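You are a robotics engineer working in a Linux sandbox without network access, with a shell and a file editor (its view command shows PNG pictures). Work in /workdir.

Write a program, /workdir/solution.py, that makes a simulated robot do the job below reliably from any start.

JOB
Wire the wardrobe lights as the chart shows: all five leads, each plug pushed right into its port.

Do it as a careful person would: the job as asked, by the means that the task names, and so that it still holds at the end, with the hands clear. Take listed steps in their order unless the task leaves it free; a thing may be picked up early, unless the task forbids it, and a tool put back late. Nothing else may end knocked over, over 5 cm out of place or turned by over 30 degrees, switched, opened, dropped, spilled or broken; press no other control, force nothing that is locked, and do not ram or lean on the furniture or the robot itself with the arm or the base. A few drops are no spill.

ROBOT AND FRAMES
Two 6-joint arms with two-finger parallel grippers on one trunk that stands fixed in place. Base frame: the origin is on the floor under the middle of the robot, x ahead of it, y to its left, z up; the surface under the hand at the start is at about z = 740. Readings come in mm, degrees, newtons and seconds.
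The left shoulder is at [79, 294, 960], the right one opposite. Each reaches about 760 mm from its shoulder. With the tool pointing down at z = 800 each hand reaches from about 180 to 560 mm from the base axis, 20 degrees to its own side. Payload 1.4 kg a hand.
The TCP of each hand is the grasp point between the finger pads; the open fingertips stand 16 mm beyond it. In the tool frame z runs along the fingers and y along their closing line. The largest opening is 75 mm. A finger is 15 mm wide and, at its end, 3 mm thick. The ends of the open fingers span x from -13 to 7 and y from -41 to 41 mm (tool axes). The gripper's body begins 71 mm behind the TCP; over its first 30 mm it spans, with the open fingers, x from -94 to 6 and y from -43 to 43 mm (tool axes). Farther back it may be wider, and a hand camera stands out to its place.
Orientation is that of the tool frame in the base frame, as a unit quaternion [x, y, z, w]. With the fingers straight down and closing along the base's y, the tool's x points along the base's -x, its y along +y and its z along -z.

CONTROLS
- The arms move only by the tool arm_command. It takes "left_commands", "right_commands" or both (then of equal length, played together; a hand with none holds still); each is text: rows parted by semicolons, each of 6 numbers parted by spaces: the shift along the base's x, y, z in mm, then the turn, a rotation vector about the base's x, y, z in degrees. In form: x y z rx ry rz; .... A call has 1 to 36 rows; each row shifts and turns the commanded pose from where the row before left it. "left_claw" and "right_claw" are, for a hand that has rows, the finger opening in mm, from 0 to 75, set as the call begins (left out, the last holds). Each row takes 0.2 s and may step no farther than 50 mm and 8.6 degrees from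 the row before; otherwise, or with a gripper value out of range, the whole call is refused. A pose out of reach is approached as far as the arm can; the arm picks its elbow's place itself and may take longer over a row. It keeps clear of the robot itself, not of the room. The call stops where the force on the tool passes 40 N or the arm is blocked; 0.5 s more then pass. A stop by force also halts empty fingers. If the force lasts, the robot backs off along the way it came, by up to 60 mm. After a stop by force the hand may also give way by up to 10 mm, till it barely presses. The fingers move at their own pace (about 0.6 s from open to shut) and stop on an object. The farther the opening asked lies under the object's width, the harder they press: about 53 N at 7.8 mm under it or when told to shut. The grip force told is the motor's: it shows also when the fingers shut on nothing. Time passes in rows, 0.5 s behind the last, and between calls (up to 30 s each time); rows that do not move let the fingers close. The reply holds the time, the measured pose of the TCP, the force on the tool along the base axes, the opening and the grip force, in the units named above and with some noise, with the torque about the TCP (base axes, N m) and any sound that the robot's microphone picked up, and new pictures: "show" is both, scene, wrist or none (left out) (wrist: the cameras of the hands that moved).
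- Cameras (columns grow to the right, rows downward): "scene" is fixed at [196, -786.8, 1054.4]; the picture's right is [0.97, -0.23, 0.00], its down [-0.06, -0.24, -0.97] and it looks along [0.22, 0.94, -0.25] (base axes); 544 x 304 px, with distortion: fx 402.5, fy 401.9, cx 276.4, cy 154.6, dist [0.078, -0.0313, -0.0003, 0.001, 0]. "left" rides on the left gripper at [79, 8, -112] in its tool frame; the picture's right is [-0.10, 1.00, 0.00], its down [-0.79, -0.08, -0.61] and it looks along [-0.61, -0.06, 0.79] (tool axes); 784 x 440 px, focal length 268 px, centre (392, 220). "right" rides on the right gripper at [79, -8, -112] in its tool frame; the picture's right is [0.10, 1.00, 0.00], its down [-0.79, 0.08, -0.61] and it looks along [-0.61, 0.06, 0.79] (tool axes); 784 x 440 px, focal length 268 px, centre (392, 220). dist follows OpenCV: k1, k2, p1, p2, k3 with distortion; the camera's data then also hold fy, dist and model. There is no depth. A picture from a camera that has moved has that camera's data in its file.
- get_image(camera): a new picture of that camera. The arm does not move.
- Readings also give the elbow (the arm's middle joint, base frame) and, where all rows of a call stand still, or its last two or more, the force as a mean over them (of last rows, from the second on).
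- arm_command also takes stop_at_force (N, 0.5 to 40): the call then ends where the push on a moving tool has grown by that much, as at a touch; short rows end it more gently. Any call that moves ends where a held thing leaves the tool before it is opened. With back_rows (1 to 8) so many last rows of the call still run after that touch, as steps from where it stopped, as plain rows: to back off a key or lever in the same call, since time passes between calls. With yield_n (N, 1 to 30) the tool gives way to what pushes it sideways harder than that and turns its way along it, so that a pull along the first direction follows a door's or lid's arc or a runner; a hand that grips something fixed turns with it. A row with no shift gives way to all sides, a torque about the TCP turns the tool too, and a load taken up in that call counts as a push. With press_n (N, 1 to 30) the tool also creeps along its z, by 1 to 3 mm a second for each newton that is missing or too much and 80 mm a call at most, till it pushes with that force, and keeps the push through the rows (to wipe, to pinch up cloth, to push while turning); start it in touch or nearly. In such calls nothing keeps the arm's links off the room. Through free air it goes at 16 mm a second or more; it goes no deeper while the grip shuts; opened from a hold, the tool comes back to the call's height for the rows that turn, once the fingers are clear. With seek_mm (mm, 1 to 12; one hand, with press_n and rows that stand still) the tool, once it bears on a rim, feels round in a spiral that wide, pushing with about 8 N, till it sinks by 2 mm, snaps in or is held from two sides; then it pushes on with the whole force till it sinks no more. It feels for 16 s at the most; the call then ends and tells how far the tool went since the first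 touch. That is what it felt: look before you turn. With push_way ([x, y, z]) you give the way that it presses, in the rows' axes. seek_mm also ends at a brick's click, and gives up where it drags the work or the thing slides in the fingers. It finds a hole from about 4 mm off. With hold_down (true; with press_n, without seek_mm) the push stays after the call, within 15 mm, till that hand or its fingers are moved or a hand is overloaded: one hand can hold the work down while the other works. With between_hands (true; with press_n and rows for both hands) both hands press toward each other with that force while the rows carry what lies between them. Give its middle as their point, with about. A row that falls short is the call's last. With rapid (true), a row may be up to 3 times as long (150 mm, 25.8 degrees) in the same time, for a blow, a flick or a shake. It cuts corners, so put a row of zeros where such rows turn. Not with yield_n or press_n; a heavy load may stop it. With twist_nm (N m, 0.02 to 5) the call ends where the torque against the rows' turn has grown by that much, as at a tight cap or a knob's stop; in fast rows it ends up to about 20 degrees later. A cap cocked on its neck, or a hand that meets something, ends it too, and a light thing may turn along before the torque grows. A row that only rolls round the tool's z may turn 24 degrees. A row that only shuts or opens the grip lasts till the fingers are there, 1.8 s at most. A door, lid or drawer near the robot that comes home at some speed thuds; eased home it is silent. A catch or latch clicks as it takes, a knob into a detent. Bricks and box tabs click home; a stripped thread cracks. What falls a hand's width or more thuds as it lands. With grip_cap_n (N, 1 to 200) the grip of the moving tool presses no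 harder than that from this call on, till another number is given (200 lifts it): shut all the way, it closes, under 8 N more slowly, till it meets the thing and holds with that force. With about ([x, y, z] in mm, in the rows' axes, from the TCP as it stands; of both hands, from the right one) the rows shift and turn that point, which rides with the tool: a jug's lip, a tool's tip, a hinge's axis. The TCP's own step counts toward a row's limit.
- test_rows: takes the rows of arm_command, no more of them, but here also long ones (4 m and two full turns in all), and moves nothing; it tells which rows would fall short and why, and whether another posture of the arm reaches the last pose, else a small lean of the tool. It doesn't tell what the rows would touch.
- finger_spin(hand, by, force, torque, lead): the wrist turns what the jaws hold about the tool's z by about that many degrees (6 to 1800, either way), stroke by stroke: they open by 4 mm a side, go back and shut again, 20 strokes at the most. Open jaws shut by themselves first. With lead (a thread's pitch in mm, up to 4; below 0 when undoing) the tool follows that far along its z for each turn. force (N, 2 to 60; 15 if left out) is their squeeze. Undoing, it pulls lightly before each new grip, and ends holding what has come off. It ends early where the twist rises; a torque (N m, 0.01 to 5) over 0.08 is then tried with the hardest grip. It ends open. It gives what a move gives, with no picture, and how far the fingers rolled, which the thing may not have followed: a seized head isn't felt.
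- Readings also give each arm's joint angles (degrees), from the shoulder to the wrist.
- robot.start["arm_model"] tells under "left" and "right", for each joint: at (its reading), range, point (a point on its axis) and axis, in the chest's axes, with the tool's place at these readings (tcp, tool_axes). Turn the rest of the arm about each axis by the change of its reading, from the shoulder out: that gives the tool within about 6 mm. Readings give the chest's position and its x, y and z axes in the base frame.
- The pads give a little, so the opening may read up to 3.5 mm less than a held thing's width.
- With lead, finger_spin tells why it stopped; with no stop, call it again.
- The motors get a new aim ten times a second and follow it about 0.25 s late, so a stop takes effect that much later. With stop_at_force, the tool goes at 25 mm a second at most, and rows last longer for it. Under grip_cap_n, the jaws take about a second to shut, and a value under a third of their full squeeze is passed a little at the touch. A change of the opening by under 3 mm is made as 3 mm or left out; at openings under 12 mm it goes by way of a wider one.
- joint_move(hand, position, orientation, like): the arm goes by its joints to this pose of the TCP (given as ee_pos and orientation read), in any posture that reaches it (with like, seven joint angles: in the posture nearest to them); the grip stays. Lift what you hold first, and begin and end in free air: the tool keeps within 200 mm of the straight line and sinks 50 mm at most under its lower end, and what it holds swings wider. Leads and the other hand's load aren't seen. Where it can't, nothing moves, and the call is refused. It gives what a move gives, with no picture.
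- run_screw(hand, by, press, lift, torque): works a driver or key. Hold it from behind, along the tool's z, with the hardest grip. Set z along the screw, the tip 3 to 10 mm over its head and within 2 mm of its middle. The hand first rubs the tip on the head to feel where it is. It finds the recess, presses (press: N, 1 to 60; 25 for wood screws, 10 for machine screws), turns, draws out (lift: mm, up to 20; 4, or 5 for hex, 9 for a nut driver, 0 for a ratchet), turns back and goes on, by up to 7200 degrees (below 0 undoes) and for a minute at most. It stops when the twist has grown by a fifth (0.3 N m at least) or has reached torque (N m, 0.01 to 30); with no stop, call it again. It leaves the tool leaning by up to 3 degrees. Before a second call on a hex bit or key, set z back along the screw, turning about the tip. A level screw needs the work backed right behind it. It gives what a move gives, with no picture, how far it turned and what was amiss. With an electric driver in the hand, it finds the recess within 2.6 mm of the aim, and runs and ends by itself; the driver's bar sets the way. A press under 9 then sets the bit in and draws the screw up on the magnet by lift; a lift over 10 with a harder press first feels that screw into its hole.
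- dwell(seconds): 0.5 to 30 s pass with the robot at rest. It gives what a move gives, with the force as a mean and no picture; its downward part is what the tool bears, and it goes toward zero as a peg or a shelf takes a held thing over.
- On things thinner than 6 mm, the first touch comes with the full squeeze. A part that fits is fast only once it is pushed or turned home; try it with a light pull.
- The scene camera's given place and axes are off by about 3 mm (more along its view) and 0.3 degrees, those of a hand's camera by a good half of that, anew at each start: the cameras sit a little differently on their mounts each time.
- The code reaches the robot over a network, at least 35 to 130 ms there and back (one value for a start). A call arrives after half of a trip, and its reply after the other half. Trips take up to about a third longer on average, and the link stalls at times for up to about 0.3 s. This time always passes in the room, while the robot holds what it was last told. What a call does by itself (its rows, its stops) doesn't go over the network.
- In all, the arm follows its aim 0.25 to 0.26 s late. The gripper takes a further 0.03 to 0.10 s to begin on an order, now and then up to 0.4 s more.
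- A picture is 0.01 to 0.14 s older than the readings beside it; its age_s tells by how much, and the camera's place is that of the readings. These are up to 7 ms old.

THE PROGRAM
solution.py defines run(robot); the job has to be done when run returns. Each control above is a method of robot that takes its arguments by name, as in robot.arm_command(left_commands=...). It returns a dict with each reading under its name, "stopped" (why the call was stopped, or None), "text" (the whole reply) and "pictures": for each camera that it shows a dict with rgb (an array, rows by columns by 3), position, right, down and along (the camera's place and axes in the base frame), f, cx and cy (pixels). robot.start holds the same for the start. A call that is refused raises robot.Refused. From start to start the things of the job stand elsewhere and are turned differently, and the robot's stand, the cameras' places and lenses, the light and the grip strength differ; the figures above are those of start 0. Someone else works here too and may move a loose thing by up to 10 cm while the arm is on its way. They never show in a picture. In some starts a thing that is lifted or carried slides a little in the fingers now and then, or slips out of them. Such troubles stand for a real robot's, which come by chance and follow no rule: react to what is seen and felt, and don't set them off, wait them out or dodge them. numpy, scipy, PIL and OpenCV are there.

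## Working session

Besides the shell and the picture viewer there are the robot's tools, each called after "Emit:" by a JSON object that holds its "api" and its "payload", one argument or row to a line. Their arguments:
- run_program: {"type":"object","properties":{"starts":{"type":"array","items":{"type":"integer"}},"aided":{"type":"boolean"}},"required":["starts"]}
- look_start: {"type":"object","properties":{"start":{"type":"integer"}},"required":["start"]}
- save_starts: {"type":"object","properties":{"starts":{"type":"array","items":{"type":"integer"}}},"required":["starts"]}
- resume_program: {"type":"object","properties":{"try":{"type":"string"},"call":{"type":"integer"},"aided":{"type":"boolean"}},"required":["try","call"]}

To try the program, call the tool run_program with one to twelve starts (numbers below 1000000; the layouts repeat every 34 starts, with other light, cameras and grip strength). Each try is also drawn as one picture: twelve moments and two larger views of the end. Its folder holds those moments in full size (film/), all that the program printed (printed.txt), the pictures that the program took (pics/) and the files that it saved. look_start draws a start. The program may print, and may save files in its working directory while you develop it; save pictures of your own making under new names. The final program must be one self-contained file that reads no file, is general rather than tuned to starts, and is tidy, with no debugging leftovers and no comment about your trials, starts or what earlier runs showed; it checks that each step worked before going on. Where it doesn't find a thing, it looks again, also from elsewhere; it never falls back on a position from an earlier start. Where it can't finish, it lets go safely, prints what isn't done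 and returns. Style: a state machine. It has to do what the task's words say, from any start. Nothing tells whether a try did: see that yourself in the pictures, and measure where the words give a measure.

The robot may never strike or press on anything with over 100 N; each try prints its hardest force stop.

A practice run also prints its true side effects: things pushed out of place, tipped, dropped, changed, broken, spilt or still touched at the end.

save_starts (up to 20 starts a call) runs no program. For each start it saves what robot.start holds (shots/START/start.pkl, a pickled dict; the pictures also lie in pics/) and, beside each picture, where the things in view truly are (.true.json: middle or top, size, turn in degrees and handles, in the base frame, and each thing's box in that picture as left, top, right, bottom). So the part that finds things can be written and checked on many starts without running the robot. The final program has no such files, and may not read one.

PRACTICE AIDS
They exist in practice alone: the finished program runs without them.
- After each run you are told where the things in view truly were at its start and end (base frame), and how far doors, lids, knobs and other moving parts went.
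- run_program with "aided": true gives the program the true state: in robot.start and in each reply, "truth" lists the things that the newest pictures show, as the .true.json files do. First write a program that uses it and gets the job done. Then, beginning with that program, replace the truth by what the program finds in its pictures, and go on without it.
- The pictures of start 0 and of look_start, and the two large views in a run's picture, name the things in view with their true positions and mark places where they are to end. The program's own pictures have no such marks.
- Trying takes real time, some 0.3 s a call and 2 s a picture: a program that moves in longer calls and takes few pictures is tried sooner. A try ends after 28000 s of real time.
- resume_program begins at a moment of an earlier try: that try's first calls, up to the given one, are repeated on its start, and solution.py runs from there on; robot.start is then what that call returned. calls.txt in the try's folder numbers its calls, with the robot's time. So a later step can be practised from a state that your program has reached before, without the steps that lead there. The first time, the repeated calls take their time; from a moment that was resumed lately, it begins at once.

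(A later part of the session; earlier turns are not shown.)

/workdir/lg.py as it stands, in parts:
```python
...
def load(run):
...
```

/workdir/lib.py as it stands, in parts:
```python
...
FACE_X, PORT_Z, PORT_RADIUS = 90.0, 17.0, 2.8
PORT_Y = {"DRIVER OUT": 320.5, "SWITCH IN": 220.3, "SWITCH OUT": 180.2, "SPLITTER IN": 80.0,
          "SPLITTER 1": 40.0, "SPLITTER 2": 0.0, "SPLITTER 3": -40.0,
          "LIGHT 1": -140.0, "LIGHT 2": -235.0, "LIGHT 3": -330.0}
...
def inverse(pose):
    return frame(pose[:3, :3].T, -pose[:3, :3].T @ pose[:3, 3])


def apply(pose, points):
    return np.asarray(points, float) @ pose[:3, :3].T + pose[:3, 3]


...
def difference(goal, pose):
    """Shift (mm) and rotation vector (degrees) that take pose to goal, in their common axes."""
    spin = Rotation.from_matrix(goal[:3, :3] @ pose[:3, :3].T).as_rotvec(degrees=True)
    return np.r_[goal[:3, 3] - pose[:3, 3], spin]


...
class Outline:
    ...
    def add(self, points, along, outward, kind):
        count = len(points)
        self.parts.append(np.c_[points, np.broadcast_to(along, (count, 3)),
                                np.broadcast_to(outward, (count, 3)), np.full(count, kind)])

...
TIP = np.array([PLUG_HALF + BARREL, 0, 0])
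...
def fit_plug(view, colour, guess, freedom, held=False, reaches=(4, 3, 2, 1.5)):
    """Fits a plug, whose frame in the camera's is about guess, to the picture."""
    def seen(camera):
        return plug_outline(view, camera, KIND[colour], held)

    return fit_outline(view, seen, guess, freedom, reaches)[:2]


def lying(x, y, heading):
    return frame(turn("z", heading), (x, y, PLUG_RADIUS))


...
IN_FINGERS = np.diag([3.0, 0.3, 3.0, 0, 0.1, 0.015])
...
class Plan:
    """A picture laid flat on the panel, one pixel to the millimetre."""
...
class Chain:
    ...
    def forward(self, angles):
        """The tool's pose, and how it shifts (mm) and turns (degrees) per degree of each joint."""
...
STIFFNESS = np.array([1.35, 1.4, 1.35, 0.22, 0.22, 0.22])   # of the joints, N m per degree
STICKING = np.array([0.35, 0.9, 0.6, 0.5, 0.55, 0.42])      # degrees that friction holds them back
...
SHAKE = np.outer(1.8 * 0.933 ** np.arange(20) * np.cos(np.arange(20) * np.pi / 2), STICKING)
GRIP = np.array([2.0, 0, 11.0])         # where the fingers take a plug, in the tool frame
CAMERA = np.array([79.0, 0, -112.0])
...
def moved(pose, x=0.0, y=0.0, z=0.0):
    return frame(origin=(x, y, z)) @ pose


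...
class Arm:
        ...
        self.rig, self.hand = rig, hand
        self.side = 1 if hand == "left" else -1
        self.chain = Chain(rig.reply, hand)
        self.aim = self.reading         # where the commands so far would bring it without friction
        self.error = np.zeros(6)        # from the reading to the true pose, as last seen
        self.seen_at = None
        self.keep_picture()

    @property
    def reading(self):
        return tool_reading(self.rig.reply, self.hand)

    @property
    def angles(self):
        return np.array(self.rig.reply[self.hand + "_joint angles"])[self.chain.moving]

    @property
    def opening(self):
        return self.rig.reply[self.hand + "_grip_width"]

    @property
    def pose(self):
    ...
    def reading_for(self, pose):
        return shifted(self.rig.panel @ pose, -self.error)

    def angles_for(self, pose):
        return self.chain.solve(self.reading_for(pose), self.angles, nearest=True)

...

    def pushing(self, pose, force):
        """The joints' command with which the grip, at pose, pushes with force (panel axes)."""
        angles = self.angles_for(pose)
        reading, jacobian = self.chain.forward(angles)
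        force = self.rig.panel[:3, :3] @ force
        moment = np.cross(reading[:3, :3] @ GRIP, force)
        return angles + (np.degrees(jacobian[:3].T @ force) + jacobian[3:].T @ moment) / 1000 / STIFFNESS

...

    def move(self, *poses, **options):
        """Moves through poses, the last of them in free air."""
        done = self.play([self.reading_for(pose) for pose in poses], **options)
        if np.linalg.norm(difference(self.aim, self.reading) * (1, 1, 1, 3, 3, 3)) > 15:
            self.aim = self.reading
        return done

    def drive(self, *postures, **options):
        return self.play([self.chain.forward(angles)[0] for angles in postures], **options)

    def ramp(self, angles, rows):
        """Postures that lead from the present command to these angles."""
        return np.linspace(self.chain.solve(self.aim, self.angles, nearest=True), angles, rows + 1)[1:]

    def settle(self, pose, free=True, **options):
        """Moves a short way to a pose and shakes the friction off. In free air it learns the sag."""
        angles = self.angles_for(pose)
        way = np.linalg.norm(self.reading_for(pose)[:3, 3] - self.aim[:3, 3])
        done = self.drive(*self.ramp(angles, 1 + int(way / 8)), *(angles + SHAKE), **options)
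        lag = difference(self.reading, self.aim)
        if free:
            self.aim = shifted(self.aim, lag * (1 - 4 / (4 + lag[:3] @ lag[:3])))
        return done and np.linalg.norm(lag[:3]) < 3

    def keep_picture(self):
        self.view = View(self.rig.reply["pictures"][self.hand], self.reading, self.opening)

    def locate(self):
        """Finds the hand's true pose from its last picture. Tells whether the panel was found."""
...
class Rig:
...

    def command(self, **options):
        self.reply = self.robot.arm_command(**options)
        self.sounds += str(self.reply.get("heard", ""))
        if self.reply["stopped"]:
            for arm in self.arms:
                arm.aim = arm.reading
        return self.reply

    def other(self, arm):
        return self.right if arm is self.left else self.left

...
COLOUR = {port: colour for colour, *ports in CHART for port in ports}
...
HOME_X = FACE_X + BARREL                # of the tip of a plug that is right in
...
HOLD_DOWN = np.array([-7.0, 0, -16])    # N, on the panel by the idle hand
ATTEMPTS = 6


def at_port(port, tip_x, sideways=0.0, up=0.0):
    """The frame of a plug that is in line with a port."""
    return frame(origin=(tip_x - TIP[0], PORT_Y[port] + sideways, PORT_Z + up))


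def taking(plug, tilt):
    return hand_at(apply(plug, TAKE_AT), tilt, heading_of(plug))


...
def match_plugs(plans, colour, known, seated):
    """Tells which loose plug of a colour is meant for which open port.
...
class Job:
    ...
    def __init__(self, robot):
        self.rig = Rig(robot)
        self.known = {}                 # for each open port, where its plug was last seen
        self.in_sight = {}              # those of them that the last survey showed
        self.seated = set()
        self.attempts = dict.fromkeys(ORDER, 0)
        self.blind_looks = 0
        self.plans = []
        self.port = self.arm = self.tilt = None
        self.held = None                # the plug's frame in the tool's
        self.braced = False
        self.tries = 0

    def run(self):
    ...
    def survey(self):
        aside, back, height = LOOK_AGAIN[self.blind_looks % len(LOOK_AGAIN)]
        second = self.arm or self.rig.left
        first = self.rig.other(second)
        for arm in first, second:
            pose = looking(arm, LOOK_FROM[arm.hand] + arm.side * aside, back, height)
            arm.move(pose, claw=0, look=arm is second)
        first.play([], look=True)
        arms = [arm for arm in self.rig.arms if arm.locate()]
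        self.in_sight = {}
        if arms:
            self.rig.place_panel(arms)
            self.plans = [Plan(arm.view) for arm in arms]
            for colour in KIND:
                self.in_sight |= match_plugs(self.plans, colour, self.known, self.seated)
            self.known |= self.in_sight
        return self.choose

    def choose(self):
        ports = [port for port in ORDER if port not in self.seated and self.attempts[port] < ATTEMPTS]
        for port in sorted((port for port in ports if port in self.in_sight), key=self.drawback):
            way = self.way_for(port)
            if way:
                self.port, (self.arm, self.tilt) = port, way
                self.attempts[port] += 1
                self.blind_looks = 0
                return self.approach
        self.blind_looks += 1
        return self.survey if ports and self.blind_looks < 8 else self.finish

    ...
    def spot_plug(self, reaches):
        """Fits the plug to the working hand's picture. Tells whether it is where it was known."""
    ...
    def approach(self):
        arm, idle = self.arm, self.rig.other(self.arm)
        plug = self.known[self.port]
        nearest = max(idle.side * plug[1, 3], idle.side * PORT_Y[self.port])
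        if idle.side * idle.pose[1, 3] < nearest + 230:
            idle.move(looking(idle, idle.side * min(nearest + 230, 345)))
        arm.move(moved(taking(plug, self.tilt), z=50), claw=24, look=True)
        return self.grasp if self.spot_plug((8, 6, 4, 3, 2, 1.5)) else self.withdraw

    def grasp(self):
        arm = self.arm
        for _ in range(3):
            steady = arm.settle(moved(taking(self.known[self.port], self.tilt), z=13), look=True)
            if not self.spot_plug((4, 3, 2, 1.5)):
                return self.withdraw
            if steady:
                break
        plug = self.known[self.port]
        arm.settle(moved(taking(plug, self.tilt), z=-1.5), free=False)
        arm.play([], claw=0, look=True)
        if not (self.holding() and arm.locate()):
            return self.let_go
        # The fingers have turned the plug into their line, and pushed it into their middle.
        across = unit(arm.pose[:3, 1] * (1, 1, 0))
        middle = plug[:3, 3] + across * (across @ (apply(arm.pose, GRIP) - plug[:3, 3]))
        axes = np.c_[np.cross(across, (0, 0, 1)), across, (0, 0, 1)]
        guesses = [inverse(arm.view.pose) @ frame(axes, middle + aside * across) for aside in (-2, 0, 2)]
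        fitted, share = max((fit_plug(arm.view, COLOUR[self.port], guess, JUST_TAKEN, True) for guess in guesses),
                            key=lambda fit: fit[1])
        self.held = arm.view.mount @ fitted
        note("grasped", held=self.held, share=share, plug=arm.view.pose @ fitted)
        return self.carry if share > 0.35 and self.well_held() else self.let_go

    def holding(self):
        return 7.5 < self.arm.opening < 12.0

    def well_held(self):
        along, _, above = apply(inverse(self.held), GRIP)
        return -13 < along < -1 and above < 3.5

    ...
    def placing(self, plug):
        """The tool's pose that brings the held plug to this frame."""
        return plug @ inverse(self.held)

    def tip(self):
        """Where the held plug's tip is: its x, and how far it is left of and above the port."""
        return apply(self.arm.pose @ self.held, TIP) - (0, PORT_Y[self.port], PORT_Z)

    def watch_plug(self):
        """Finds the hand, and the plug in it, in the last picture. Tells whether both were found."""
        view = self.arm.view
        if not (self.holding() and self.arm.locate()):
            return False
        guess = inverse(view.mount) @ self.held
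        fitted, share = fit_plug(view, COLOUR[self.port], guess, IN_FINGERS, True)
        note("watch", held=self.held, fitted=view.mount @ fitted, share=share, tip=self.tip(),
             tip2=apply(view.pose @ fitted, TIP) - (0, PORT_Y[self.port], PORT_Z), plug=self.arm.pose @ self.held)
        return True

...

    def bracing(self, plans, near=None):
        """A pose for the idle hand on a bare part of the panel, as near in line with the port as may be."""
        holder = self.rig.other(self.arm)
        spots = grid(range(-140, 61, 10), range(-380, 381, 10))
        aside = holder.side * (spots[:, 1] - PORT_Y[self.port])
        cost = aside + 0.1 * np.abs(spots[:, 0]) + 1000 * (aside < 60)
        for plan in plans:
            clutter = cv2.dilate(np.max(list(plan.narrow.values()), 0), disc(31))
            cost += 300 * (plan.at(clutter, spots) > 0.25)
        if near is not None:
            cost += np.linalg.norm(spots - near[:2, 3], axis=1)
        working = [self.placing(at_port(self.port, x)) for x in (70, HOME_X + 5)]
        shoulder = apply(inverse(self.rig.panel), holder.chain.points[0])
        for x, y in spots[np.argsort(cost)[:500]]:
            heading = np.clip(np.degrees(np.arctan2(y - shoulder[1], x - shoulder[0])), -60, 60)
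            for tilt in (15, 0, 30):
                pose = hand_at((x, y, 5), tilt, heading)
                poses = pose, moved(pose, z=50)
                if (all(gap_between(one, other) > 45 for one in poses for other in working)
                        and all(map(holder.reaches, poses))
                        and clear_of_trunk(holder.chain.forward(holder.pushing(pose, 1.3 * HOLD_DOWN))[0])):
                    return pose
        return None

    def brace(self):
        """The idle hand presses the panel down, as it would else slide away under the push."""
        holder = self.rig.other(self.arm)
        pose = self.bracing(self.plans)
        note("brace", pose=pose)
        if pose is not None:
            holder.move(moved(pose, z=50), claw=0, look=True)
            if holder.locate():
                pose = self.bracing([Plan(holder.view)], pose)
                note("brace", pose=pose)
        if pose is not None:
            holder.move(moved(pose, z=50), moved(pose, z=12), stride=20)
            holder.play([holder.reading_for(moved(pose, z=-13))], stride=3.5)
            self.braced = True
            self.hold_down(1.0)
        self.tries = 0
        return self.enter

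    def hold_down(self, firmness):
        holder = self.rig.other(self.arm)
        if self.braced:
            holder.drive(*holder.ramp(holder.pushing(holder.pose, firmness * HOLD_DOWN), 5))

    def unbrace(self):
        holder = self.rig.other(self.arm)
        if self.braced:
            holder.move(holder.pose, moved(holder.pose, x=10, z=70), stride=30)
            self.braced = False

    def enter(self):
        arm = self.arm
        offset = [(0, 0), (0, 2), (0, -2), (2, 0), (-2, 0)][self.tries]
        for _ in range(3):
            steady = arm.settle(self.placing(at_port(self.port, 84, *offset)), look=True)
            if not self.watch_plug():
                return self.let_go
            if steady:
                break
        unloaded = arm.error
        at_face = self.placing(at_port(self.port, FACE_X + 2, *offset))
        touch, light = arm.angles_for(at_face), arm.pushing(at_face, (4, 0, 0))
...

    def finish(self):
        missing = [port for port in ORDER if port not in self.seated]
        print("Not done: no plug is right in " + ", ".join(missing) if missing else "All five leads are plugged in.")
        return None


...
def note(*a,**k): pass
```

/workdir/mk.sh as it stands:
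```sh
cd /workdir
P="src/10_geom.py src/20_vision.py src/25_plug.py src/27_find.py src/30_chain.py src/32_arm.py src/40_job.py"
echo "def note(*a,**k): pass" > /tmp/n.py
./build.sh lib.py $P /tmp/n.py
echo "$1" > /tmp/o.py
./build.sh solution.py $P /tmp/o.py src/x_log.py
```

```bash
cd /workdir; cp -r src src_013; python3 - <<'E'
import re
p='src/32_arm.py';s=open(p).read()
s=s.replace('''    @property
    def pose(self):''','''    @property
    def force(self):
        return self.rig.reply[self.hand + "_force"]

    @property
    def pose(self):''')
a=s.index('    def pushing(self');b=s.index('    def move(self')
s=s[:a]+'''    def pushing(self, pose, force, friction=0.0):
        """The joints' command with which the grip, at pose, pushes with force (panel axes)."""
        angles = self.angles_for(pose)
        reading, jacobian = self.chain.forward(angles)
        force = self.rig.panel[:3, :3] @ force
        moment = np.cross(reading[:3, :3] @ GRIP, force)
        twist = (np.degrees(jacobian[:3].T @ force) + jacobian[3:].T @ moment) / 1000 / STIFFNESS
        return angles + twist + friction * STICKING * np.tanh(twist)

    def rows_through(self, readings, stride=45.0):
        """The rows that lead the command through these readings."""
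        rows = []
        for reading in readings:
            step = difference(reading, self.aim)
            count = int(max(np.linalg.norm(step[:3]) / stride, np.linalg.norm(step[3:]) / 8)) + 1
            rows += [step / count] * count
            self.aim = reading
        return rows

    def play(self, readings, stride=45.0, claw=None, look=False):
        """Moves through these readings and rests. Tells whether nothing cut the move short."""
        rows = self.rows_through(readings, stride) + [REST] * (2 if readings else 4)
        done = all(self.rig.command({self: rows[i:i + 36]}, claw, look and i + 36 >= len(rows))
                   for i in range(0, len(rows), 36))
        if not done:
            self.aim = self.reading
            self.rig.command({self: [REST] * 2}, claw, look)
        if look:
            self.keep_picture()
        return done

'''+s[b:]
s=s.replace('''    def keep_picture(self):''','''    def land(self, pose):
        """As settle, but gently, for a pose in which the fingers may touch the panel."""
        angles = self.angles_for(pose)
        self.drive(*self.ramp(angles + SHAKE[4], 8), *(angles + SHAKE[5:]))

    def keep_picture(self):''')
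s=s.replace('''GRIP = np.array''','''REST = np.zeros(6)                      # a row that stands still
GRIP = np.array''',1)
a=s.index('    def command(self');b=s.index('    def other(self')
s=s[:a]+'''    def command(self, rows, claw=None, look=False):
        """One call of arm_command, with the rows for each arm. Tells whether all of them ran."""
        options = {"show": "wrist" if look else "none"}
        for arm, own in rows.items():
            options[arm.hand + "_commands"] = ";".join(" ".join(f"{v:.3f}" for v in row) for row in own)
            if claw is not None:
                options[arm.hand + "_claw"] = claw
        self.reply = self.robot.arm_command(**options)
        self.sounds += str(self.reply.get("heard", ""))
        if self.reply["stopped"]:
            for arm in self.arms:
                arm.aim = arm.reading
        return not self.reply["stopped"] and "out of reach" not in self.reply["text"]

    def drive_both(self, postures):
        """Drives both arms through their postures at once."""
        rows = {arm: arm.rows_through([arm.chain.forward(angles)[0] for angles in own])
                for arm, own in postures.items()}
        count = max(map(len, rows.values()))
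        self.command({arm: own + [REST] * (count - len(own)) for arm, own in rows.items()})

'''+s[b:]
open(p,'w').write(s)

p='src/40_job.py';s=open(p).read()
s=s.replace('''ATTEMPTS = 6
''','''LONGEST_LEAD = 105.0                    # of a command at rest over its hand; more counts as blocked
PUSHES = [(22, 1.15), (26, 1.3), (30, 1.3)]             # N on the plug, and times HOLD_DOWN
PROBES = [(0, 1), (0, 3), (0, -1), (2, 1), (-2, 1)]     # where to feel for a port: left of it, above it
ATTEMPTS = 6
''')
s=s.replace('''        self.seated = set()
''','''        self.seated = set()
        self.begun = set()              # the ports with a plug part of the way in
''')
s=s.replace('''        self.port = self.arm = self.tilt = None
        self.held = None                # the plug's frame in the tool's
        self.braced = False
        self.tries = 0
''','''        self.port = self.arm = self.holder = self.tilt = None
        self.held = None                # the plug's frame in the tool's
        self.braced_at = None           # the holder's pose while it is on the panel
        self.misses = []                # the tip's x each time that it met the face instead of the port
        self.pushes = 0
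''')
s=s.replace('''                self.in_sight |= match_plugs(self.plans, colour, self.known, self.seated)
''','''                self.in_sight |= match_plugs(self.plans, colour, self.known, self.seated | self.begun)
            self.in_sight |= {port: self.known[port] for port in self.begun}
''')
s=s.replace('''                self.attempts[port] += 1
''','''                self.holder = self.rig.other(self.arm)
                self.attempts[port] += 1
''')
s=s.replace('''        arm, idle = self.arm, self.rig.other(self.arm)
        plug = self.known[self.port]
''','''        arm, idle, plug = self.arm, self.holder, self.known[self.port]
''')
s=s.replace('''        return self.grasp if self.spot_plug((8, 6, 4, 3, 2, 1.5)) else self.withdraw
''','''        if self.spot_plug((8, 6, 4, 3, 2, 1.5)):
            return self.grasp
        self.begun.discard(self.port)
        return self.withdraw
''')
s=s.replace('''        arm.settle(moved(taking(plug, self.tilt), z=-1.5), free=False)
''','''        arm.land(moved(taking(plug, self.tilt), z=-1.5))
''')
s=s.replace('''        return self.carry if share > 0.35 and self.well_held() else self.let_go
''','''        if not (share > 0.35 and self.well_held()):
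            return self.let_go
        self.misses, self.pushes, self.rig.sounds = [], 0, ""
        return self.brace if self.port in self.begun else self.carry
''')
a=s.index('    def watch_plug(self');b=s.index('    def bracing(self')
s=s[:a]+'''    def entered(self):
        """Whether the tip is in the port, rather than before it or on the face around it."""
        depth, *aside = self.tip()
        needed = min([FACE_X + 1.5] + [miss + 2.5 for miss in self.misses])
        return depth > needed + 0.6 * max(0, np.hypot(*aside) - 1)

    def watch_plug(self, follow=False):
        """Finds the hand in the last picture, and can follow a plug that has slipped in it.

        Tells whether the plug is still held and its place is known.
        """
        view = self.arm.view
        if not (self.holding() and self.arm.locate()):
            return False
        guess = inverse(view.mount) @ self.held
        fitted, share = fit_plug(view, COLOUR[self.port], guess, IN_FINGERS, True)
        note("watch", held=self.held, fitted=view.mount @ fitted, share=share, tip=self.tip(),
             tip2=apply(view.pose @ fitted, TIP) - (0, PORT_Y[self.port], PORT_Z), plug=self.arm.pose @ self.held)
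        if follow and share > 0.55 and np.linalg.norm(apply(fitted, TIP) - apply(guess, TIP)) > 3.5:
            self.held = view.mount @ fitted
            note("followed")
        return True

    def carry(self):
        arm = self.arm
        lifted = moved(arm.pose, z=32)
        arm.move(lifted, self.placing(at_port(self.port, 55, up=20)), self.placing(at_port(self.port, 70, up=12)),
                 stride=20, look=True)
        return self.brace if self.watch_plug() else self.set_down

    # ---- holding the panel down, as it would else slide away under the push ----
'''+s[b:]
s=s.replace('''        holder = self.rig.other(self.arm)
        spots = grid''','''        holder = self.holder
        spots = grid''')
a=s.index('    def brace(self');b=s.index('    def finish(self')
s=s[:a]+'''    def brace(self):
        holder = self.holder
        pose = self.bracing(self.plans)
        if pose is not None:
            holder.move(moved(pose, z=50), claw=0, look=True)
            if holder.locate():
                pose = self.bracing([Plan(holder.view)], pose)
        note("brace", pose=pose)
        if pose is not None:
            holder.move(moved(pose, z=50), moved(pose, z=12), stride=20)
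            self.braced_at = pose
        if pose is not None and self.hold_down():
            return self.push if self.port in self.begun else self.enter
        return self.release if self.port in self.begun else self.set_down

    def hold_down(self):
        """Lands and loads the holder unless it bears on the panel already. Tells whether it does."""
        holder = self.holder
        for _ in range(3):
            if holder.force[2] > 8:
                break
            holder.play([holder.reading_for(moved(self.braced_at, z=-13))], stride=3.5)
            self.braced_at = holder.pose
            full = holder.chain.forward(holder.pushing(self.braced_at, HOLD_DOWN))[0]
            share = min(1, LONGEST_LEAD / np.linalg.norm(full[:3, 3] - holder.reading[:3, 3]))
            holder.drive(*holder.ramp(holder.pushing(self.braced_at, share * HOLD_DOWN), 5))
        return holder.force[2] > 8

    # ---- putting it in ----
    def enter(self):
        arm, probe = self.arm, PROBES[len(self.misses)]
        for _ in range(3):
            held = self.held
            steady = arm.settle(self.placing(at_port(self.port, 84, *probe)), look=True)
            if not self.watch_plug(follow=True):
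                return self.set_down
            if steady and held is self.held:
                break
        if not self.hold_down():
            return self.set_down
        unloaded = arm.error
        at_face = self.placing(at_port(self.port, FACE_X + 2, *probe))
        touch, light = arm.angles_for(at_face), arm.pushing(at_face, (4, 0, 0))
        inside = arm.pushing(self.placing(at_port(self.port, FACE_X + 5)), (11, 0, 0))
        arm.drive(*arm.ramp(touch, 2), *(touch + SHAKE[:16]), *np.linspace(touch, light, 3)[1:],
                  *(light + SHAKE[4:12]), *np.linspace(light, inside, 5)[1:], look=True)
        if not self.watch_plug():
            return self.set_down
        if self.entered():
            return self.push
        self.misses.append(self.tip()[0])
        arm.error = unloaded
        return self.enter if len(self.misses) < len(PROBES) else self.set_down

    def push(self):
        """Both hands bear on harder for a moment."""
        arm, holder = self.arm, self.holder
        if "snap" in self.rig.sounds or self.pushes == len(PUSHES) or not self.hold_down():
            return self.release
        force, firmness = PUSHES[self.pushes]
        self.pushes += 1
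        home = self.placing(at_port(self.port, HOME_X))
        hard, easy = arm.pushing(home, (force, 0, 0), friction=1.0), arm.pushing(home, (3, 0, 0))
        pressed = holder.pushing(self.braced_at, firmness * HOLD_DOWN)
        rising = holder.ramp(pressed, 5)
        self.rig.drive_both({arm: [*arm.ramp(hard, 8), hard, *np.linspace(hard, easy, 7)[1:]],
                             holder: [*rising, *[pressed] * 6, *rising[-2::-1], 2 * rising[0] - rising[1]]})
        arm.play([], look=True)
        straight = self.watch_plug() and self.entered() and np.hypot(*self.tip()[1:]) < 3
        return self.push if straight else self.release

    def release(self):
        """Lets the plug go, and looks how far it is in."""
        arm, port = self.arm, self.port
        arm.drive(arm.angles)
        arm.play([], claw=24)
        arm.move(moved(arm.pose, -4, 0, 35), stride=12, look=True)
        arm.locate()
        guesses = [inverse(arm.view.pose) @ at_port(port, depth) for depth in (HOME_X, HOME_X - 5)]
        fitted, share = max((fit_plug(arm.view, COLOUR[port], guess, IN_PORT) for guess in guesses),
                            key=lambda fit: fit[1])
        depth = apply(arm.view.pose @ fitted, TIP)[0]
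        note("released", tip=apply(arm.view.pose @ fitted, TIP) - (0, PORT_Y[self.port], PORT_Z), share=share, sounds=self.rig.sounds)
        self.begun.discard(port)
        if "snap" in self.rig.sounds:
            home = share > 0.2 and (depth > HOME_X - 3 or share < 0.6)
        else:
            home = share > 0.4 and depth > HOME_X - 1.2
        if home:
            self.seated.add(port)
        elif share > 0.4 and depth > FACE_X + 1:
            self.begun.add(port)
        self.known[port] = at_port(port, depth)
        return self.withdraw

    def set_down(self):
        """Lays the plug down in front of its port, to take it anew."""
        if self.holding():
            self.known[self.port] = lying(20, PORT_Y[self.port], 0)
            self.arm.move(self.placing(at_port(self.port, 50)), stride=12)
            self.arm.land(self.placing(self.known[self.port]))
        return self.let_go

    def let_go(self):
        self.arm.play([], claw=24)
        return self.withdraw

    def withdraw(self):
        arm, holder = self.arm, self.holder
        height = apply(arm.pose, GRIP)[2]
        if height < 40:
            arm.move(moved(arm.pose, -5, 0, 60 - height), stride=20)
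        if self.braced_at is not None:
            holder.move(holder.pose, moved(holder.pose, x=10, z=70), stride=30)
        self.held = self.braced_at = None
        return self.survey

'''+s[b:]
open(p,'w').write(s)
p='src/25_plug.py';s=open(p).read()
s=s.rstrip('\n')+'\nIN_PORT = np.diag([3.0, 0.5, 0.3, 0, 0.02, 0.03])\n'
open(p,'w').write(s)
p='src/32_arm.py';s=open(p).read()
s=s.replace('''    def settle(self, pose, free=True, **options):
        """Moves a short way to a pose and shakes the friction off. In free air it learns the sag."""''','''    def settle(self, pose, **options):
        """Moves a short way to a pose in free air, shakes the friction off and learns the sag."""''')
s=s.replace('''        if free:
            self.aim = shifted''','''        self.aim = shifted''')
open(p,'w').write(s)
E
sed -n '/def settle/,/def keep_picture/p' src/32_arm.py
cat > t20.py <<'E'
# release fits, with the two starts, on old pictures
import sys,glob,numpy as np,lg
from lib import *
out={}
for d in sorted(glob.glob('runs/013_*')):
    run=d[5:];L,calls=lg.load(run)
    for kind,n,k in L:
        if kind=='state': port=k['port']
        if kind=='released':
            v=lg.view(run,n)
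            fits=[fit_plug(v,COLOUR[port],inverse(v.pose)@at_port(port,x),IN_PORT) for x in(100,95)]
            f,s=max(fits,key=lambda f:f[1])
            out.setdefault((COLOUR[port],'snap' in k['sounds']),[]).append(f"{apply(v.pose@f,TIP)[0]:.1f}/{s*100:.0f}")
for k,v in out.items(): print(k,' '.join(v))
E
sh mk.sh "LIMIT=10;MAXCALLS=330"; python3 t20.py
```

```text
    def settle(self, pose, **options):
        """Moves a short way to a pose in free air, shakes the friction off and learns the sag."""
        angles = self.angles_for(pose)
        way = np.linalg.norm(self.reading_for(pose)[:3, 3] - self.aim[:3, 3])
        done = self.drive(*self.ramp(angles, 1 + int(way / 8)), *(angles + SHAKE), **options)
        lag = difference(self.reading, self.aim)
        self.aim = shifted(self.aim, lag * (1 - 4 / (4 + lag[:3] @ lag[:3])))
        return done and np.linalg.norm(lag[:3]) < 3

    def land(self, pose):
        """As settle, but gently, for a pose in which the fingers may touch the panel."""
        angles = self.angles_for(pose)
        self.drive(*self.ramp(angles + SHAKE[4], 8), *(angles + SHAKE[5:]))

    def keep_picture(self):
('white', True) 99.2/75 99.7/90 99.8/94 100.0/93 99.6/87 100.3/87 99.6/90 99.6/93 100.0/93 98.6/89 99.0/92 99.8/84 99.5/88 99.4/85 100.0/90 99.0/89 99.6/90 99.1/89 99.3/89 99.7/93 99.4/89 99.6/93 100.5/90 98.6/92 99.5/88 99.4/90 100.2/86 99.7/87 99.2/82 99.5/87 98.0/88 99.3/86 99.3/93 99.8/87 99.4/92 99.3/91 99.6/83 99.8/92 99.8/91 99.6/94 100.1/93 99.7/90 99.2/93 99.1/94 99.5/93 99.9/84 100.2/91 99.7/88 99.2/90
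('black', True) 100.1/46 98.3/36 99.5/36 99.6/51 99.7/48 99.2/61 99.7/50 99.2/64 99.5/41 99.3/59 99.8/61 99.0/69 99.5/45 99.3/39 99.4/45 99.4/52 99.1/56 99.5/72 98.2/39 99.8/38 100.3/37 98.7/58 100.0/26 99.7/47
('red', False) 100.0/0 98.1/21 100.0/0 94.9/2 100.0/0 95.9/17
('white', False) 98.9/11 93.5/91 92.8/91 100.0/0 95.2/13 98.7/8 99.8/35 100.0/0 97.1/91 98.7/11 98.8/10 94.9/30 98.7/14 98.8/12 98.2/17 99.0/10
('red', True) 99.4/84 100.2/79 99.6/82 99.3/72 99.1/80 99.8/81 99.4/78 99.2/69 99.7/81 99.4/81 99.5/74 99.4/82 99.1/82 98.5/82 99.6/81 99.6/84 99.7/79 99.2/82
```

Emit:
{"api": "run_program", "payload": {
  "starts": [4,10,11,14,15,23,29,19],
  "aided": true
}}

```text
start 4: the program ran to its end; ended at 655 s after 212 calls; force stops 0; side effects: none; picture: runs/014_start4/film.png
truly, at the start (base frame, mm): red light lead middle [319.0, 307.0, 758.0]; red barrel plug middle [396.0, 347.0, 760.0], turned -90.0 degrees; red barrel plug middle [396.0, 267.0, 760.0], turned -90.0 degrees; black light lead middle [319.0, 187.0, 758.0]; black barrel plug middle [397.0, 227.0, 760.0], turned -90.0 degrees; black barrel plug middle [397.0, 147.0, 760.0], turned -90.0 degrees; white light lead middle [291.0, 42.0, 757.0]; white barrel plug middle [397.0, 104.0, 760.0], turned -90.0 degrees; white barrel plug middle [397.0, -20.0, 760.0], turned -90.0 degrees; white light lead middle [292.0, -128.0, 757.0]; white barrel plug middle [397.0, -66.0, 760.0], turned -90.0 degrees; white barrel plug middle [397.0, -190.0, 760.0], turned -90.0 degrees; white light lead middle [292.0, -298.0, 757.0]; white barrel plug middle [397.0, -236.0, 760.0], turned -90.0 degrees; white barrel plug middle [397.0, -360.0, 760.0], turned -90.0 degrees; wardrobe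 light panel middle [367.0, -18.0, 763.0], turned -90.0 degrees
truly, at the end (base frame, mm): red light lead middle [367.0, 252.0, 764.0]; red barrel plug middle [443.0, 302.0, 773.0], turned -89.0 degrees; red barrel plug middle [443.0, 202.0, 773.0], turned -90.0 degrees; black light lead middle [367.0, 111.0, 764.0]; black barrel plug middle [443.0, 162.0, 773.0], turned -89.0 degrees; black barrel plug middle [443.0, 62.0, 773.0], turned -91.0 degrees; white light lead middle [342.0, -69.0, 763.0]; white barrel plug middle [444.0, 22.0, 773.0], turned -89.0 degrees; white barrel plug middle [443.0, -158.0, 772.0], turned -90.0 degrees; white light lead middle [351.0, -133.0, 763.0]; white barrel plug middle [444.0, -18.0, 773.0], turned -90.0 degrees; white barrel plug middle [444.0, -253.0, 773.0], turned -90.0 degrees; white light lead middle [367.0, -203.0, 767.0]; white barrel plug middle [444.0, -58.0, 773.0], turned -89.0 degrees; white barrel plug middle [444.0, -348.0, 773.0], turned -91.0 degrees; wardrobe light panel middle [368.0, -18.0, 763.0], turned -90.0 degrees

start 10: the program ran to its end; ended at 632 s after 209 calls; force stops 0; side effects: none; picture: runs/014_start10/film.png
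truly, at the start (base frame, mm): red light lead middle [316.0, 339.0, 758.0]; red barrel plug middle [395.0, 375.0, 760.0], turned -93.0 degrees; red barrel plug middle [391.0, 295.0, 760.0], turned -93.0 degrees; black light lead middle [310.0, 219.0, 758.0]; black barrel plug middle [389.0, 255.0, 760.0], turned -93.0 degrees; black barrel plug middle [385.0, 175.0, 760.0], turned -93.0 degrees; white light lead middle [274.0, 75.0, 757.0]; white barrel plug middle [383.0, 132.0, 760.0], turned -93.0 degrees; white barrel plug middle [377.0, 8.0, 760.0], turned -93.0 degrees; white light lead middle [266.0, -94.0, 757.0]; white barrel plug middle [374.0, -38.0, 760.0], turned -93.0 degrees; white barrel plug middle [368.0, -162.0, 760.0], turned -93.0 degrees; white light lead middle [257.0, -264.0, 757.0]; white barrel plug middle [366.0, -208.0, 760.0], turned -93.0 degrees; white barrel plug middle [359.0, -331.0, 760.0], turned -93.0 degrees; wardrobe light panel middle [346.0, 12.0, 763.0], turned -93.0 degrees
truly, at the end (base frame, mm): red light lead middle [362.0, 282.0, 765.0]; red barrel plug middle [441.0, 327.0, 773.0], turned -92.0 degrees; red barrel plug middle [435.0, 228.0, 773.0], turned -94.0 degrees; black light lead middle [355.0, 141.0, 764.0]; black barrel plug middle [433.0, 187.0, 773.0], turned -93.0 degrees; black barrel plug middle [428.0, 88.0, 773.0], turned -94.0 degrees; white light lead middle [320.0, -38.0, 763.0]; white barrel plug middle [426.0, 47.0, 773.0], turned -93.0 degrees; white barrel plug middle [416.0, -132.0, 772.0], turned -93.0 degrees; white light lead middle [325.0, -102.0, 763.0]; white barrel plug middle [424.0, 8.0, 773.0], turned -93.0 degrees; white barrel plug middle [411.0, -227.0, 773.0], turned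 -93.0 degrees; white light lead middle [336.0, -172.0, 766.0]; white barrel plug middle [422.0, -33.0, 773.0], turned -92.0 degrees; white barrel plug middle [406.0, -321.0, 773.0], turned -96.0 degrees; wardrobe light panel middle [349.0, 12.0, 763.0], turned -93.0 degrees

start 11: the program ran to its end; ended at 657 s after 210 calls; force stops 0; side effects: none; picture: runs/014_start11/film.png
truly, at the start (base frame, mm): red light lead middle [412.0, 198.0, 758.0]; red barrel plug middle [489.0, 239.0, 760.0], turned -89.0 degrees; red barrel plug middle [490.0, 159.0, 760.0], turned -89.0 degrees; black light lead middle [413.0, 78.0, 758.0]; black barrel plug middle [490.0, 119.0, 760.0], turned -89.0 degrees; black barrel plug middle [491.0, 39.0, 760.0], turned -89.0 degrees; white light lead middle [387.0, -67.0, 757.0]; white barrel plug middle [491.0, -4.0, 760.0], turned -89.0 degrees; white barrel plug middle [493.0, -128.0, 760.0], turned -89.0 degrees; white light lead middle [388.0, -237.0, 757.0]; white barrel plug middle [493.0, -174.0, 760.0], turned -89.0 degrees; white barrel plug middle [495.0, -298.0, 760.0], turned -89.0 degrees; white light lead middle [390.0, -407.0, 757.0]; white barrel plug middle [495.0, -344.0, 760.0], turned -89.0 degrees; white barrel plug middle [497.0, -468.0, 760.0], turned -89.0 degrees; wardrobe light panel middle [463.0, -127.0, 763.0], turned -89.0 degrees
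truly, at the end (base frame, mm): red light lead middle [461.0, 143.0, 765.0]; red barrel plug middle [536.0, 194.0, 773.0], turned -88.0 degrees; red barrel plug middle [538.0, 95.0, 773.0], turned -90.0 degrees; black light lead middle [464.0, 3.0, 764.0]; black barrel plug middle [539.0, 54.0, 773.0], turned -88.0 degrees; black barrel plug middle [541.0, -45.0, 773.0], turned -89.0 degrees; white light lead middle [442.0, -178.0, 763.0]; white barrel plug middle [541.0, -86.0, 773.0], turned -89.0 degrees; white barrel plug middle [545.0, -265.0, 773.0], turned -90.0 degrees; white light lead middle [451.0, -242.0, 764.0]; white barrel plug middle [542.0, -126.0, 773.0], turned -88.0 degrees; white barrel plug middle [546.0, -360.0, 774.0], turned -90.0 degrees; white light lead middle [467.0, -311.0, 767.0]; white barrel plug middle [543.0, -166.0, 773.0], turned -88.0 degrees; white barrel plug middle [548.0, -455.0, 773.0], turned -92.0 degrees; wardrobe light panel middle [467.0, -127.0, 763.0], turned -89.0 degrees

start 14: the program ran to its end; ended at 695 s after 220 calls; force stops 0; side effects: none; picture: runs/014_start14/film.png
truly, at the start (base frame, mm): red light lead middle [411.0, 154.0, 758.0]; red barrel plug middle [488.0, 194.0, 760.0], turned -90.0 degrees; red barrel plug middle [489.0, 114.0, 760.0], turned -90.0 degrees; black light lead middle [412.0, 34.0, 758.0]; black barrel plug middle [489.0, 74.0, 760.0], turned -90.0 degrees; black barrel plug middle [490.0, -6.0, 760.0], turned -90.0 degrees; white light lead middle [385.0, -111.0, 757.0]; white barrel plug middle [490.0, -49.0, 760.0], turned -90.0 degrees; white barrel plug middle [491.0, -173.0, 760.0], turned -90.0 degrees; white light lead middle [386.0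, -281.0, 757.0]; white barrel plug middle [491.0, -219.0, 760.0], turned -90.0 degrees; white barrel plug middle [492.0, -343.0, 760.0], turned -90.0 degrees; white light lead middle [387.0, -451.0, 757.0]; white barrel plug middle [492.0, -389.0, 760.0], turned -90.0 degrees; white barrel plug middle [493.0, -513.0, 760.0], turned -90.0 degrees; wardrobe light panel middle [460.0, -171.0, 763.0], turned -90.0 degrees
truly, at the end (base frame, mm): red light lead middle [459.0, 100.0, 764.0]; red barrel plug middle [534.0, 151.0, 773.0], turned -89.0 degrees; red barrel plug middle [535.0, 51.0, 773.0], turned -90.0 degrees; black light lead middle [461.0, -40.0, 764.0]; black barrel plug middle [536.0, 11.0, 773.0], turned -89.0 degrees; black barrel plug middle [538.0, -89.0, 773.0], turned -90.0 degrees; white light lead middle [439.0, -221.0, 763.0]; white barrel plug middle [538.0, -129.0, 773.0], turned -89.0 degrees; white barrel plug middle [541.0, -309.0, 773.0], turned -90.0 degrees; white light lead middle [448.0, -285.0, 763.0]; white barrel plug middle [539.0, -169.0, 773.0], turned -89.0 degrees; white barrel plug middle [542.0, -404.0, 774.0], turned -90.0 degrees; white light lead middle [463.0, -354.0, 767.0]; white barrel plug middle [539.0, -209.0, 773.0], turned -89.0 degrees; white barrel plug middle [543.0, -498.0, 773.0], turned -92.0 degrees; wardrobe light panel middle [463.0, -170.0, 763.0], turned -89.0 degrees

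start 15: the program ran to its end; ended at 748 s after 243 calls; force stops 0; side effects: none; picture: runs/014_start15/film.png
truly, at the start (base frame, mm): red light lead middle [383.0, 157.0, 758.0]; red barrel plug middle [458.0, 201.0, 760.0], turned -87.0 degrees; red barrel plug middle [462.0, 121.0, 760.0], turned -87.0 degrees; black light lead middle [389.0, 37.0, 758.0]; black barrel plug middle [464.0, 81.0, 760.0], turned -87.0 degrees; black barrel plug middle [468.0, 1.0, 760.0], turned -87.0 degrees; white light lead middle [368.0, -109.0, 757.0]; white barrel plug middle [470.0, -42.0, 760.0], turned -87.0 degrees; white barrel plug middle [476.0, -166.0, 760.0], turned -87.0 degrees; white light lead middle [376.0, -279.0, 757.0]; white barrel plug middle [479.0, -212.0, 760.0], turned -87.0 degrees; white barrel plug middle [485.0, -336.0, 760.0], turned -87.0 degrees; white light lead middle [385.0, -449.0, 757.0]; white barrel plug middle [487.0, -382.0, 760.0], turned -87.0 degrees; white barrel plug middle [493.0, -505.0, 760.0], turned -87.0 degrees; wardrobe light panel middle [446.0, -165.0, 763.0], turned -87.0 degrees
truly, at the end (base frame, mm): red light lead middle [435.0, 106.0, 764.0]; red barrel plug middle [507.0, 161.0, 773.0], turned -86.0 degrees; red barrel plug middle [514.0, 61.0, 773.0], turned -86.0 degrees; black light lead middle [444.0, -34.0, 764.0]; black barrel plug middle [517.0, 21.0, 773.0], turned -86.0 degrees; black barrel plug middle [523.0, -78.0, 773.0], turned -87.0 degrees; white light lead middle [432.0, -216.0, 763.0]; white barrel plug middle [526.0, -119.0, 773.0], turned -86.0 degrees; white barrel plug middle [538.0, -298.0, 773.0], turned -87.0 degrees; white light lead middle [444.0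, -279.0, 763.0]; white barrel plug middle [529.0, -158.0, 773.0], turned -86.0 degrees; white barrel plug middle [545.0, -393.0, 773.0], turned -86.0 degrees; white light lead middle [463.0, -347.0, 767.0]; white barrel plug middle [532.0, -199.0, 773.0], turned -85.0 degrees; white barrel plug middle [551.0, -487.0, 773.0], turned -89.0 degrees; wardrobe light panel middle [454.0, -163.0, 763.0], turned -86.0 degrees

start 23: the program ran to its end; ended at 716 s after 236 calls; force stops 0; side effects: none; picture: runs/014_start23/film.png
truly, at the start (base frame, mm): red light lead middle [400.0, 400.0, 758.0]; red barrel plug middle [478.0, 438.0, 760.0], turned -91.0 degrees; red barrel plug middle [477.0, 358.0, 760.0], turned -91.0 degrees; black light lead middle [397.0, 280.0, 758.0]; black barrel plug middle [476.0, 318.0, 760.0], turned -91.0 degrees; black barrel plug middle [474.0, 238.0, 760.0], turned -91.0 degrees; white light lead middle [366.0, 136.0, 757.0]; white barrel plug middle [473.0, 195.0, 760.0], turned -91.0 degrees; white barrel plug middle [470.0, 71.0, 760.0], turned -91.0 degrees; white light lead middle [362.0, -34.0, 757.0]; white barrel plug middle [469.0, 25.0, 760.0], turned -91.0 degrees; white barrel plug middle [467.0, -99.0, 760.0], turned -91.0 degrees; white light lead middle [359.0, -204.0, 757.0]; white barrel plug middle [466.0, -145.0, 760.0], turned -91.0 degrees; white barrel plug middle [463.0, -269.0, 760.0], turned -91.0 degrees; wardrobe light panel middle [440.0, 74.0, 763.0], turned -91.0 degrees
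truly, at the end (base frame, mm): red light lead middle [450.0, 343.0, 764.0]; red barrel plug middle [526.0, 393.0, 773.0], turned -89.0 degrees; red barrel plug middle [526.0, 293.0, 773.0], turned -90.0 degrees; black light lead middle [450.0, 203.0, 764.0]; black barrel plug middle [526.0, 253.0, 773.0], turned -90.0 degrees; black barrel plug middle [526.0, 153.0, 773.0], turned -91.0 degrees; white light lead middle [425.0, 22.0, 763.0]; white barrel plug middle [526.0, 113.0, 773.0], turned -89.0 degrees; white barrel plug middle [526.0, -67.0, 773.0], turned -91.0 degrees; white light lead middle [433.0, -42.0, 762.0]; white barrel plug middle [526.0, 73.0, 773.0], turned -90.0 degrees; white barrel plug middle [526.0, -162.0, 773.0], turned -90.0 degrees; white light lead middle [449.0, -112.0, 767.0]; white barrel plug middle [526.0, 33.0, 773.0], turned -89.0 degrees; white barrel plug middle [526.0, -257.0, 773.0], turned -91.0 degrees; wardrobe light panel middle [451.0, 73.0, 763.0], turned -90.0 degrees

start 29: the program ran to its end; ended at 978 s after 291 calls; force stops 0; side effects: none; picture: runs/014_start29/film.png
truly, at the start (base frame, mm): red light lead middle [416.0, 336.0, 758.0]; red barrel plug middle [494.0, 374.0, 760.0], turned -91.0 degrees; red barrel plug middle [492.0, 294.0, 760.0], turned -91.0 degrees; black light lead middle [413.0, 216.0, 758.0]; black barrel plug middle [491.0, 254.0, 760.0], turned -91.0 degrees; black barrel plug middle [489.0, 174.0, 760.0], turned -91.0 degrees; white light lead middle [381.0, 72.0, 757.0]; white barrel plug middle [488.0, 131.0, 760.0], turned -91.0 degrees; white barrel plug middle [485.0, 7.0, 760.0], turned -91.0 degrees; white light lead middle [377.0, -98.0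, 757.0]; white barrel plug middle [484.0, -39.0, 760.0], turned -91.0 degrees; white barrel plug middle [481.0, -163.0, 760.0], turned -91.0 degrees; white light lead middle [373.0, -268.0, 757.0]; white barrel plug middle [480.0, -209.0, 760.0], turned -91.0 degrees; white barrel plug middle [477.0, -333.0, 760.0], turned -91.0 degrees; wardrobe light panel middle [455.0, 10.0, 763.0], turned -91.0 degrees
truly, at the end (base frame, mm): red light lead middle [462.0, 281.0, 765.0]; red barrel plug middle [539.0, 328.0, 773.0], turned -91.0 degrees; red barrel plug middle [536.0, 229.0, 773.0], turned -92.0 degrees; black light lead middle [458.0, 140.0, 764.0]; black barrel plug middle [535.0, 188.0, 773.0], turned -91.0 degrees; black barrel plug middle [532.0, 89.0, 773.0], turned -92.0 degrees; white light lead middle [429.0, -40.0, 763.0]; white barrel plug middle [532.0, 48.0, 773.0], turned -91.0 degrees; white barrel plug middle [527.0, -131.0, 773.0], turned -92.0 degrees; white light lead middle [435.0, -104.0, 763.0]; white barrel plug middle [531.0, 8.0, 773.0], turned -91.0 degrees; white barrel plug middle [525.0, -226.0, 774.0], turned -92.0 degrees; white light lead middle [449.0, -175.0, 767.0]; white barrel plug middle [530.0, -32.0, 773.0], turned -90.0 degrees; white barrel plug middle [523.0, -321.0, 773.0], turned -92.0 degrees; wardrobe light panel middle [456.0, 10.0, 763.0], turned -91.0 degrees

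start 19: the program ran to its end; ended at 655 s after 217 calls; force stops 0; side effects: none; picture: runs/014_start19/film.png
truly, at the start (base frame, mm): red light lead middle [312.0, 389.0, 758.0]; red barrel plug middle [390.0, 427.0, 760.0], turned -91.0 degrees; red barrel plug middle [389.0, 347.0, 760.0], turned -91.0 degrees; black light lead middle [310.0, 268.0, 758.0]; black barrel plug middle [388.0, 307.0, 760.0], turned -91.0 degrees; black barrel plug middle [387.0, 227.0, 760.0], turned -91.0 degrees; white light lead middle [280.0, 124.0, 757.0]; white barrel plug middle [386.0, 184.0, 760.0], turned -91.0 degrees; white barrel plug middle [384.0, 60.0, 760.0], turned -91.0 degrees; white light lead middle [277.0, -46.0, 757.0]; white barrel plug middle [383.0, 14.0, 760.0], turned -91.0 degrees; white barrel plug middle [381.0, -110.0, 760.0], turned -91.0 degrees; white light lead middle [274.0, -216.0, 757.0]; white barrel plug middle [380.0, -156.0, 760.0], turned -91.0 degrees; white barrel plug middle [378.0, -280.0, 760.0], turned -91.0 degrees; wardrobe light panel middle [354.0, 62.0, 763.0], turned -91.0 degrees
truly, at the end (base frame, mm): red light lead middle [360.0, 333.0, 765.0]; red barrel plug middle [437.0, 381.0, 773.0], turned -91.0 degrees; red barrel plug middle [435.0, 281.0, 773.0], turned -91.0 degrees; black light lead middle [358.0, 192.0, 764.0]; black barrel plug middle [434.0, 241.0, 773.0], turned -90.0 degrees; black barrel plug middle [433.0, 141.0, 773.0], turned -91.0 degrees; white light lead middle [330.0, 12.0, 763.0]; white barrel plug middle [432.0, 101.0, 773.0], turned -91.0 degrees; white barrel plug middle [429.0, -79.0, 772.0], turned -91.0 degrees; white light lead middle [337.0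, -52.0, 763.0]; white barrel plug middle [431.0, 61.0, 773.0], turned -90.0 degrees; white barrel plug middle [427.0, -173.0, 774.0], turned -92.0 degrees; white light lead middle [351.0, -122.0, 767.0]; white barrel plug middle [431.0, 21.0, 773.0], turned -90.0 degrees; white barrel plug middle [426.0, -268.0, 773.0], turned -92.0 degrees; wardrobe light panel middle [356.0, 63.0, 763.0], turned -91.0 degrees
```

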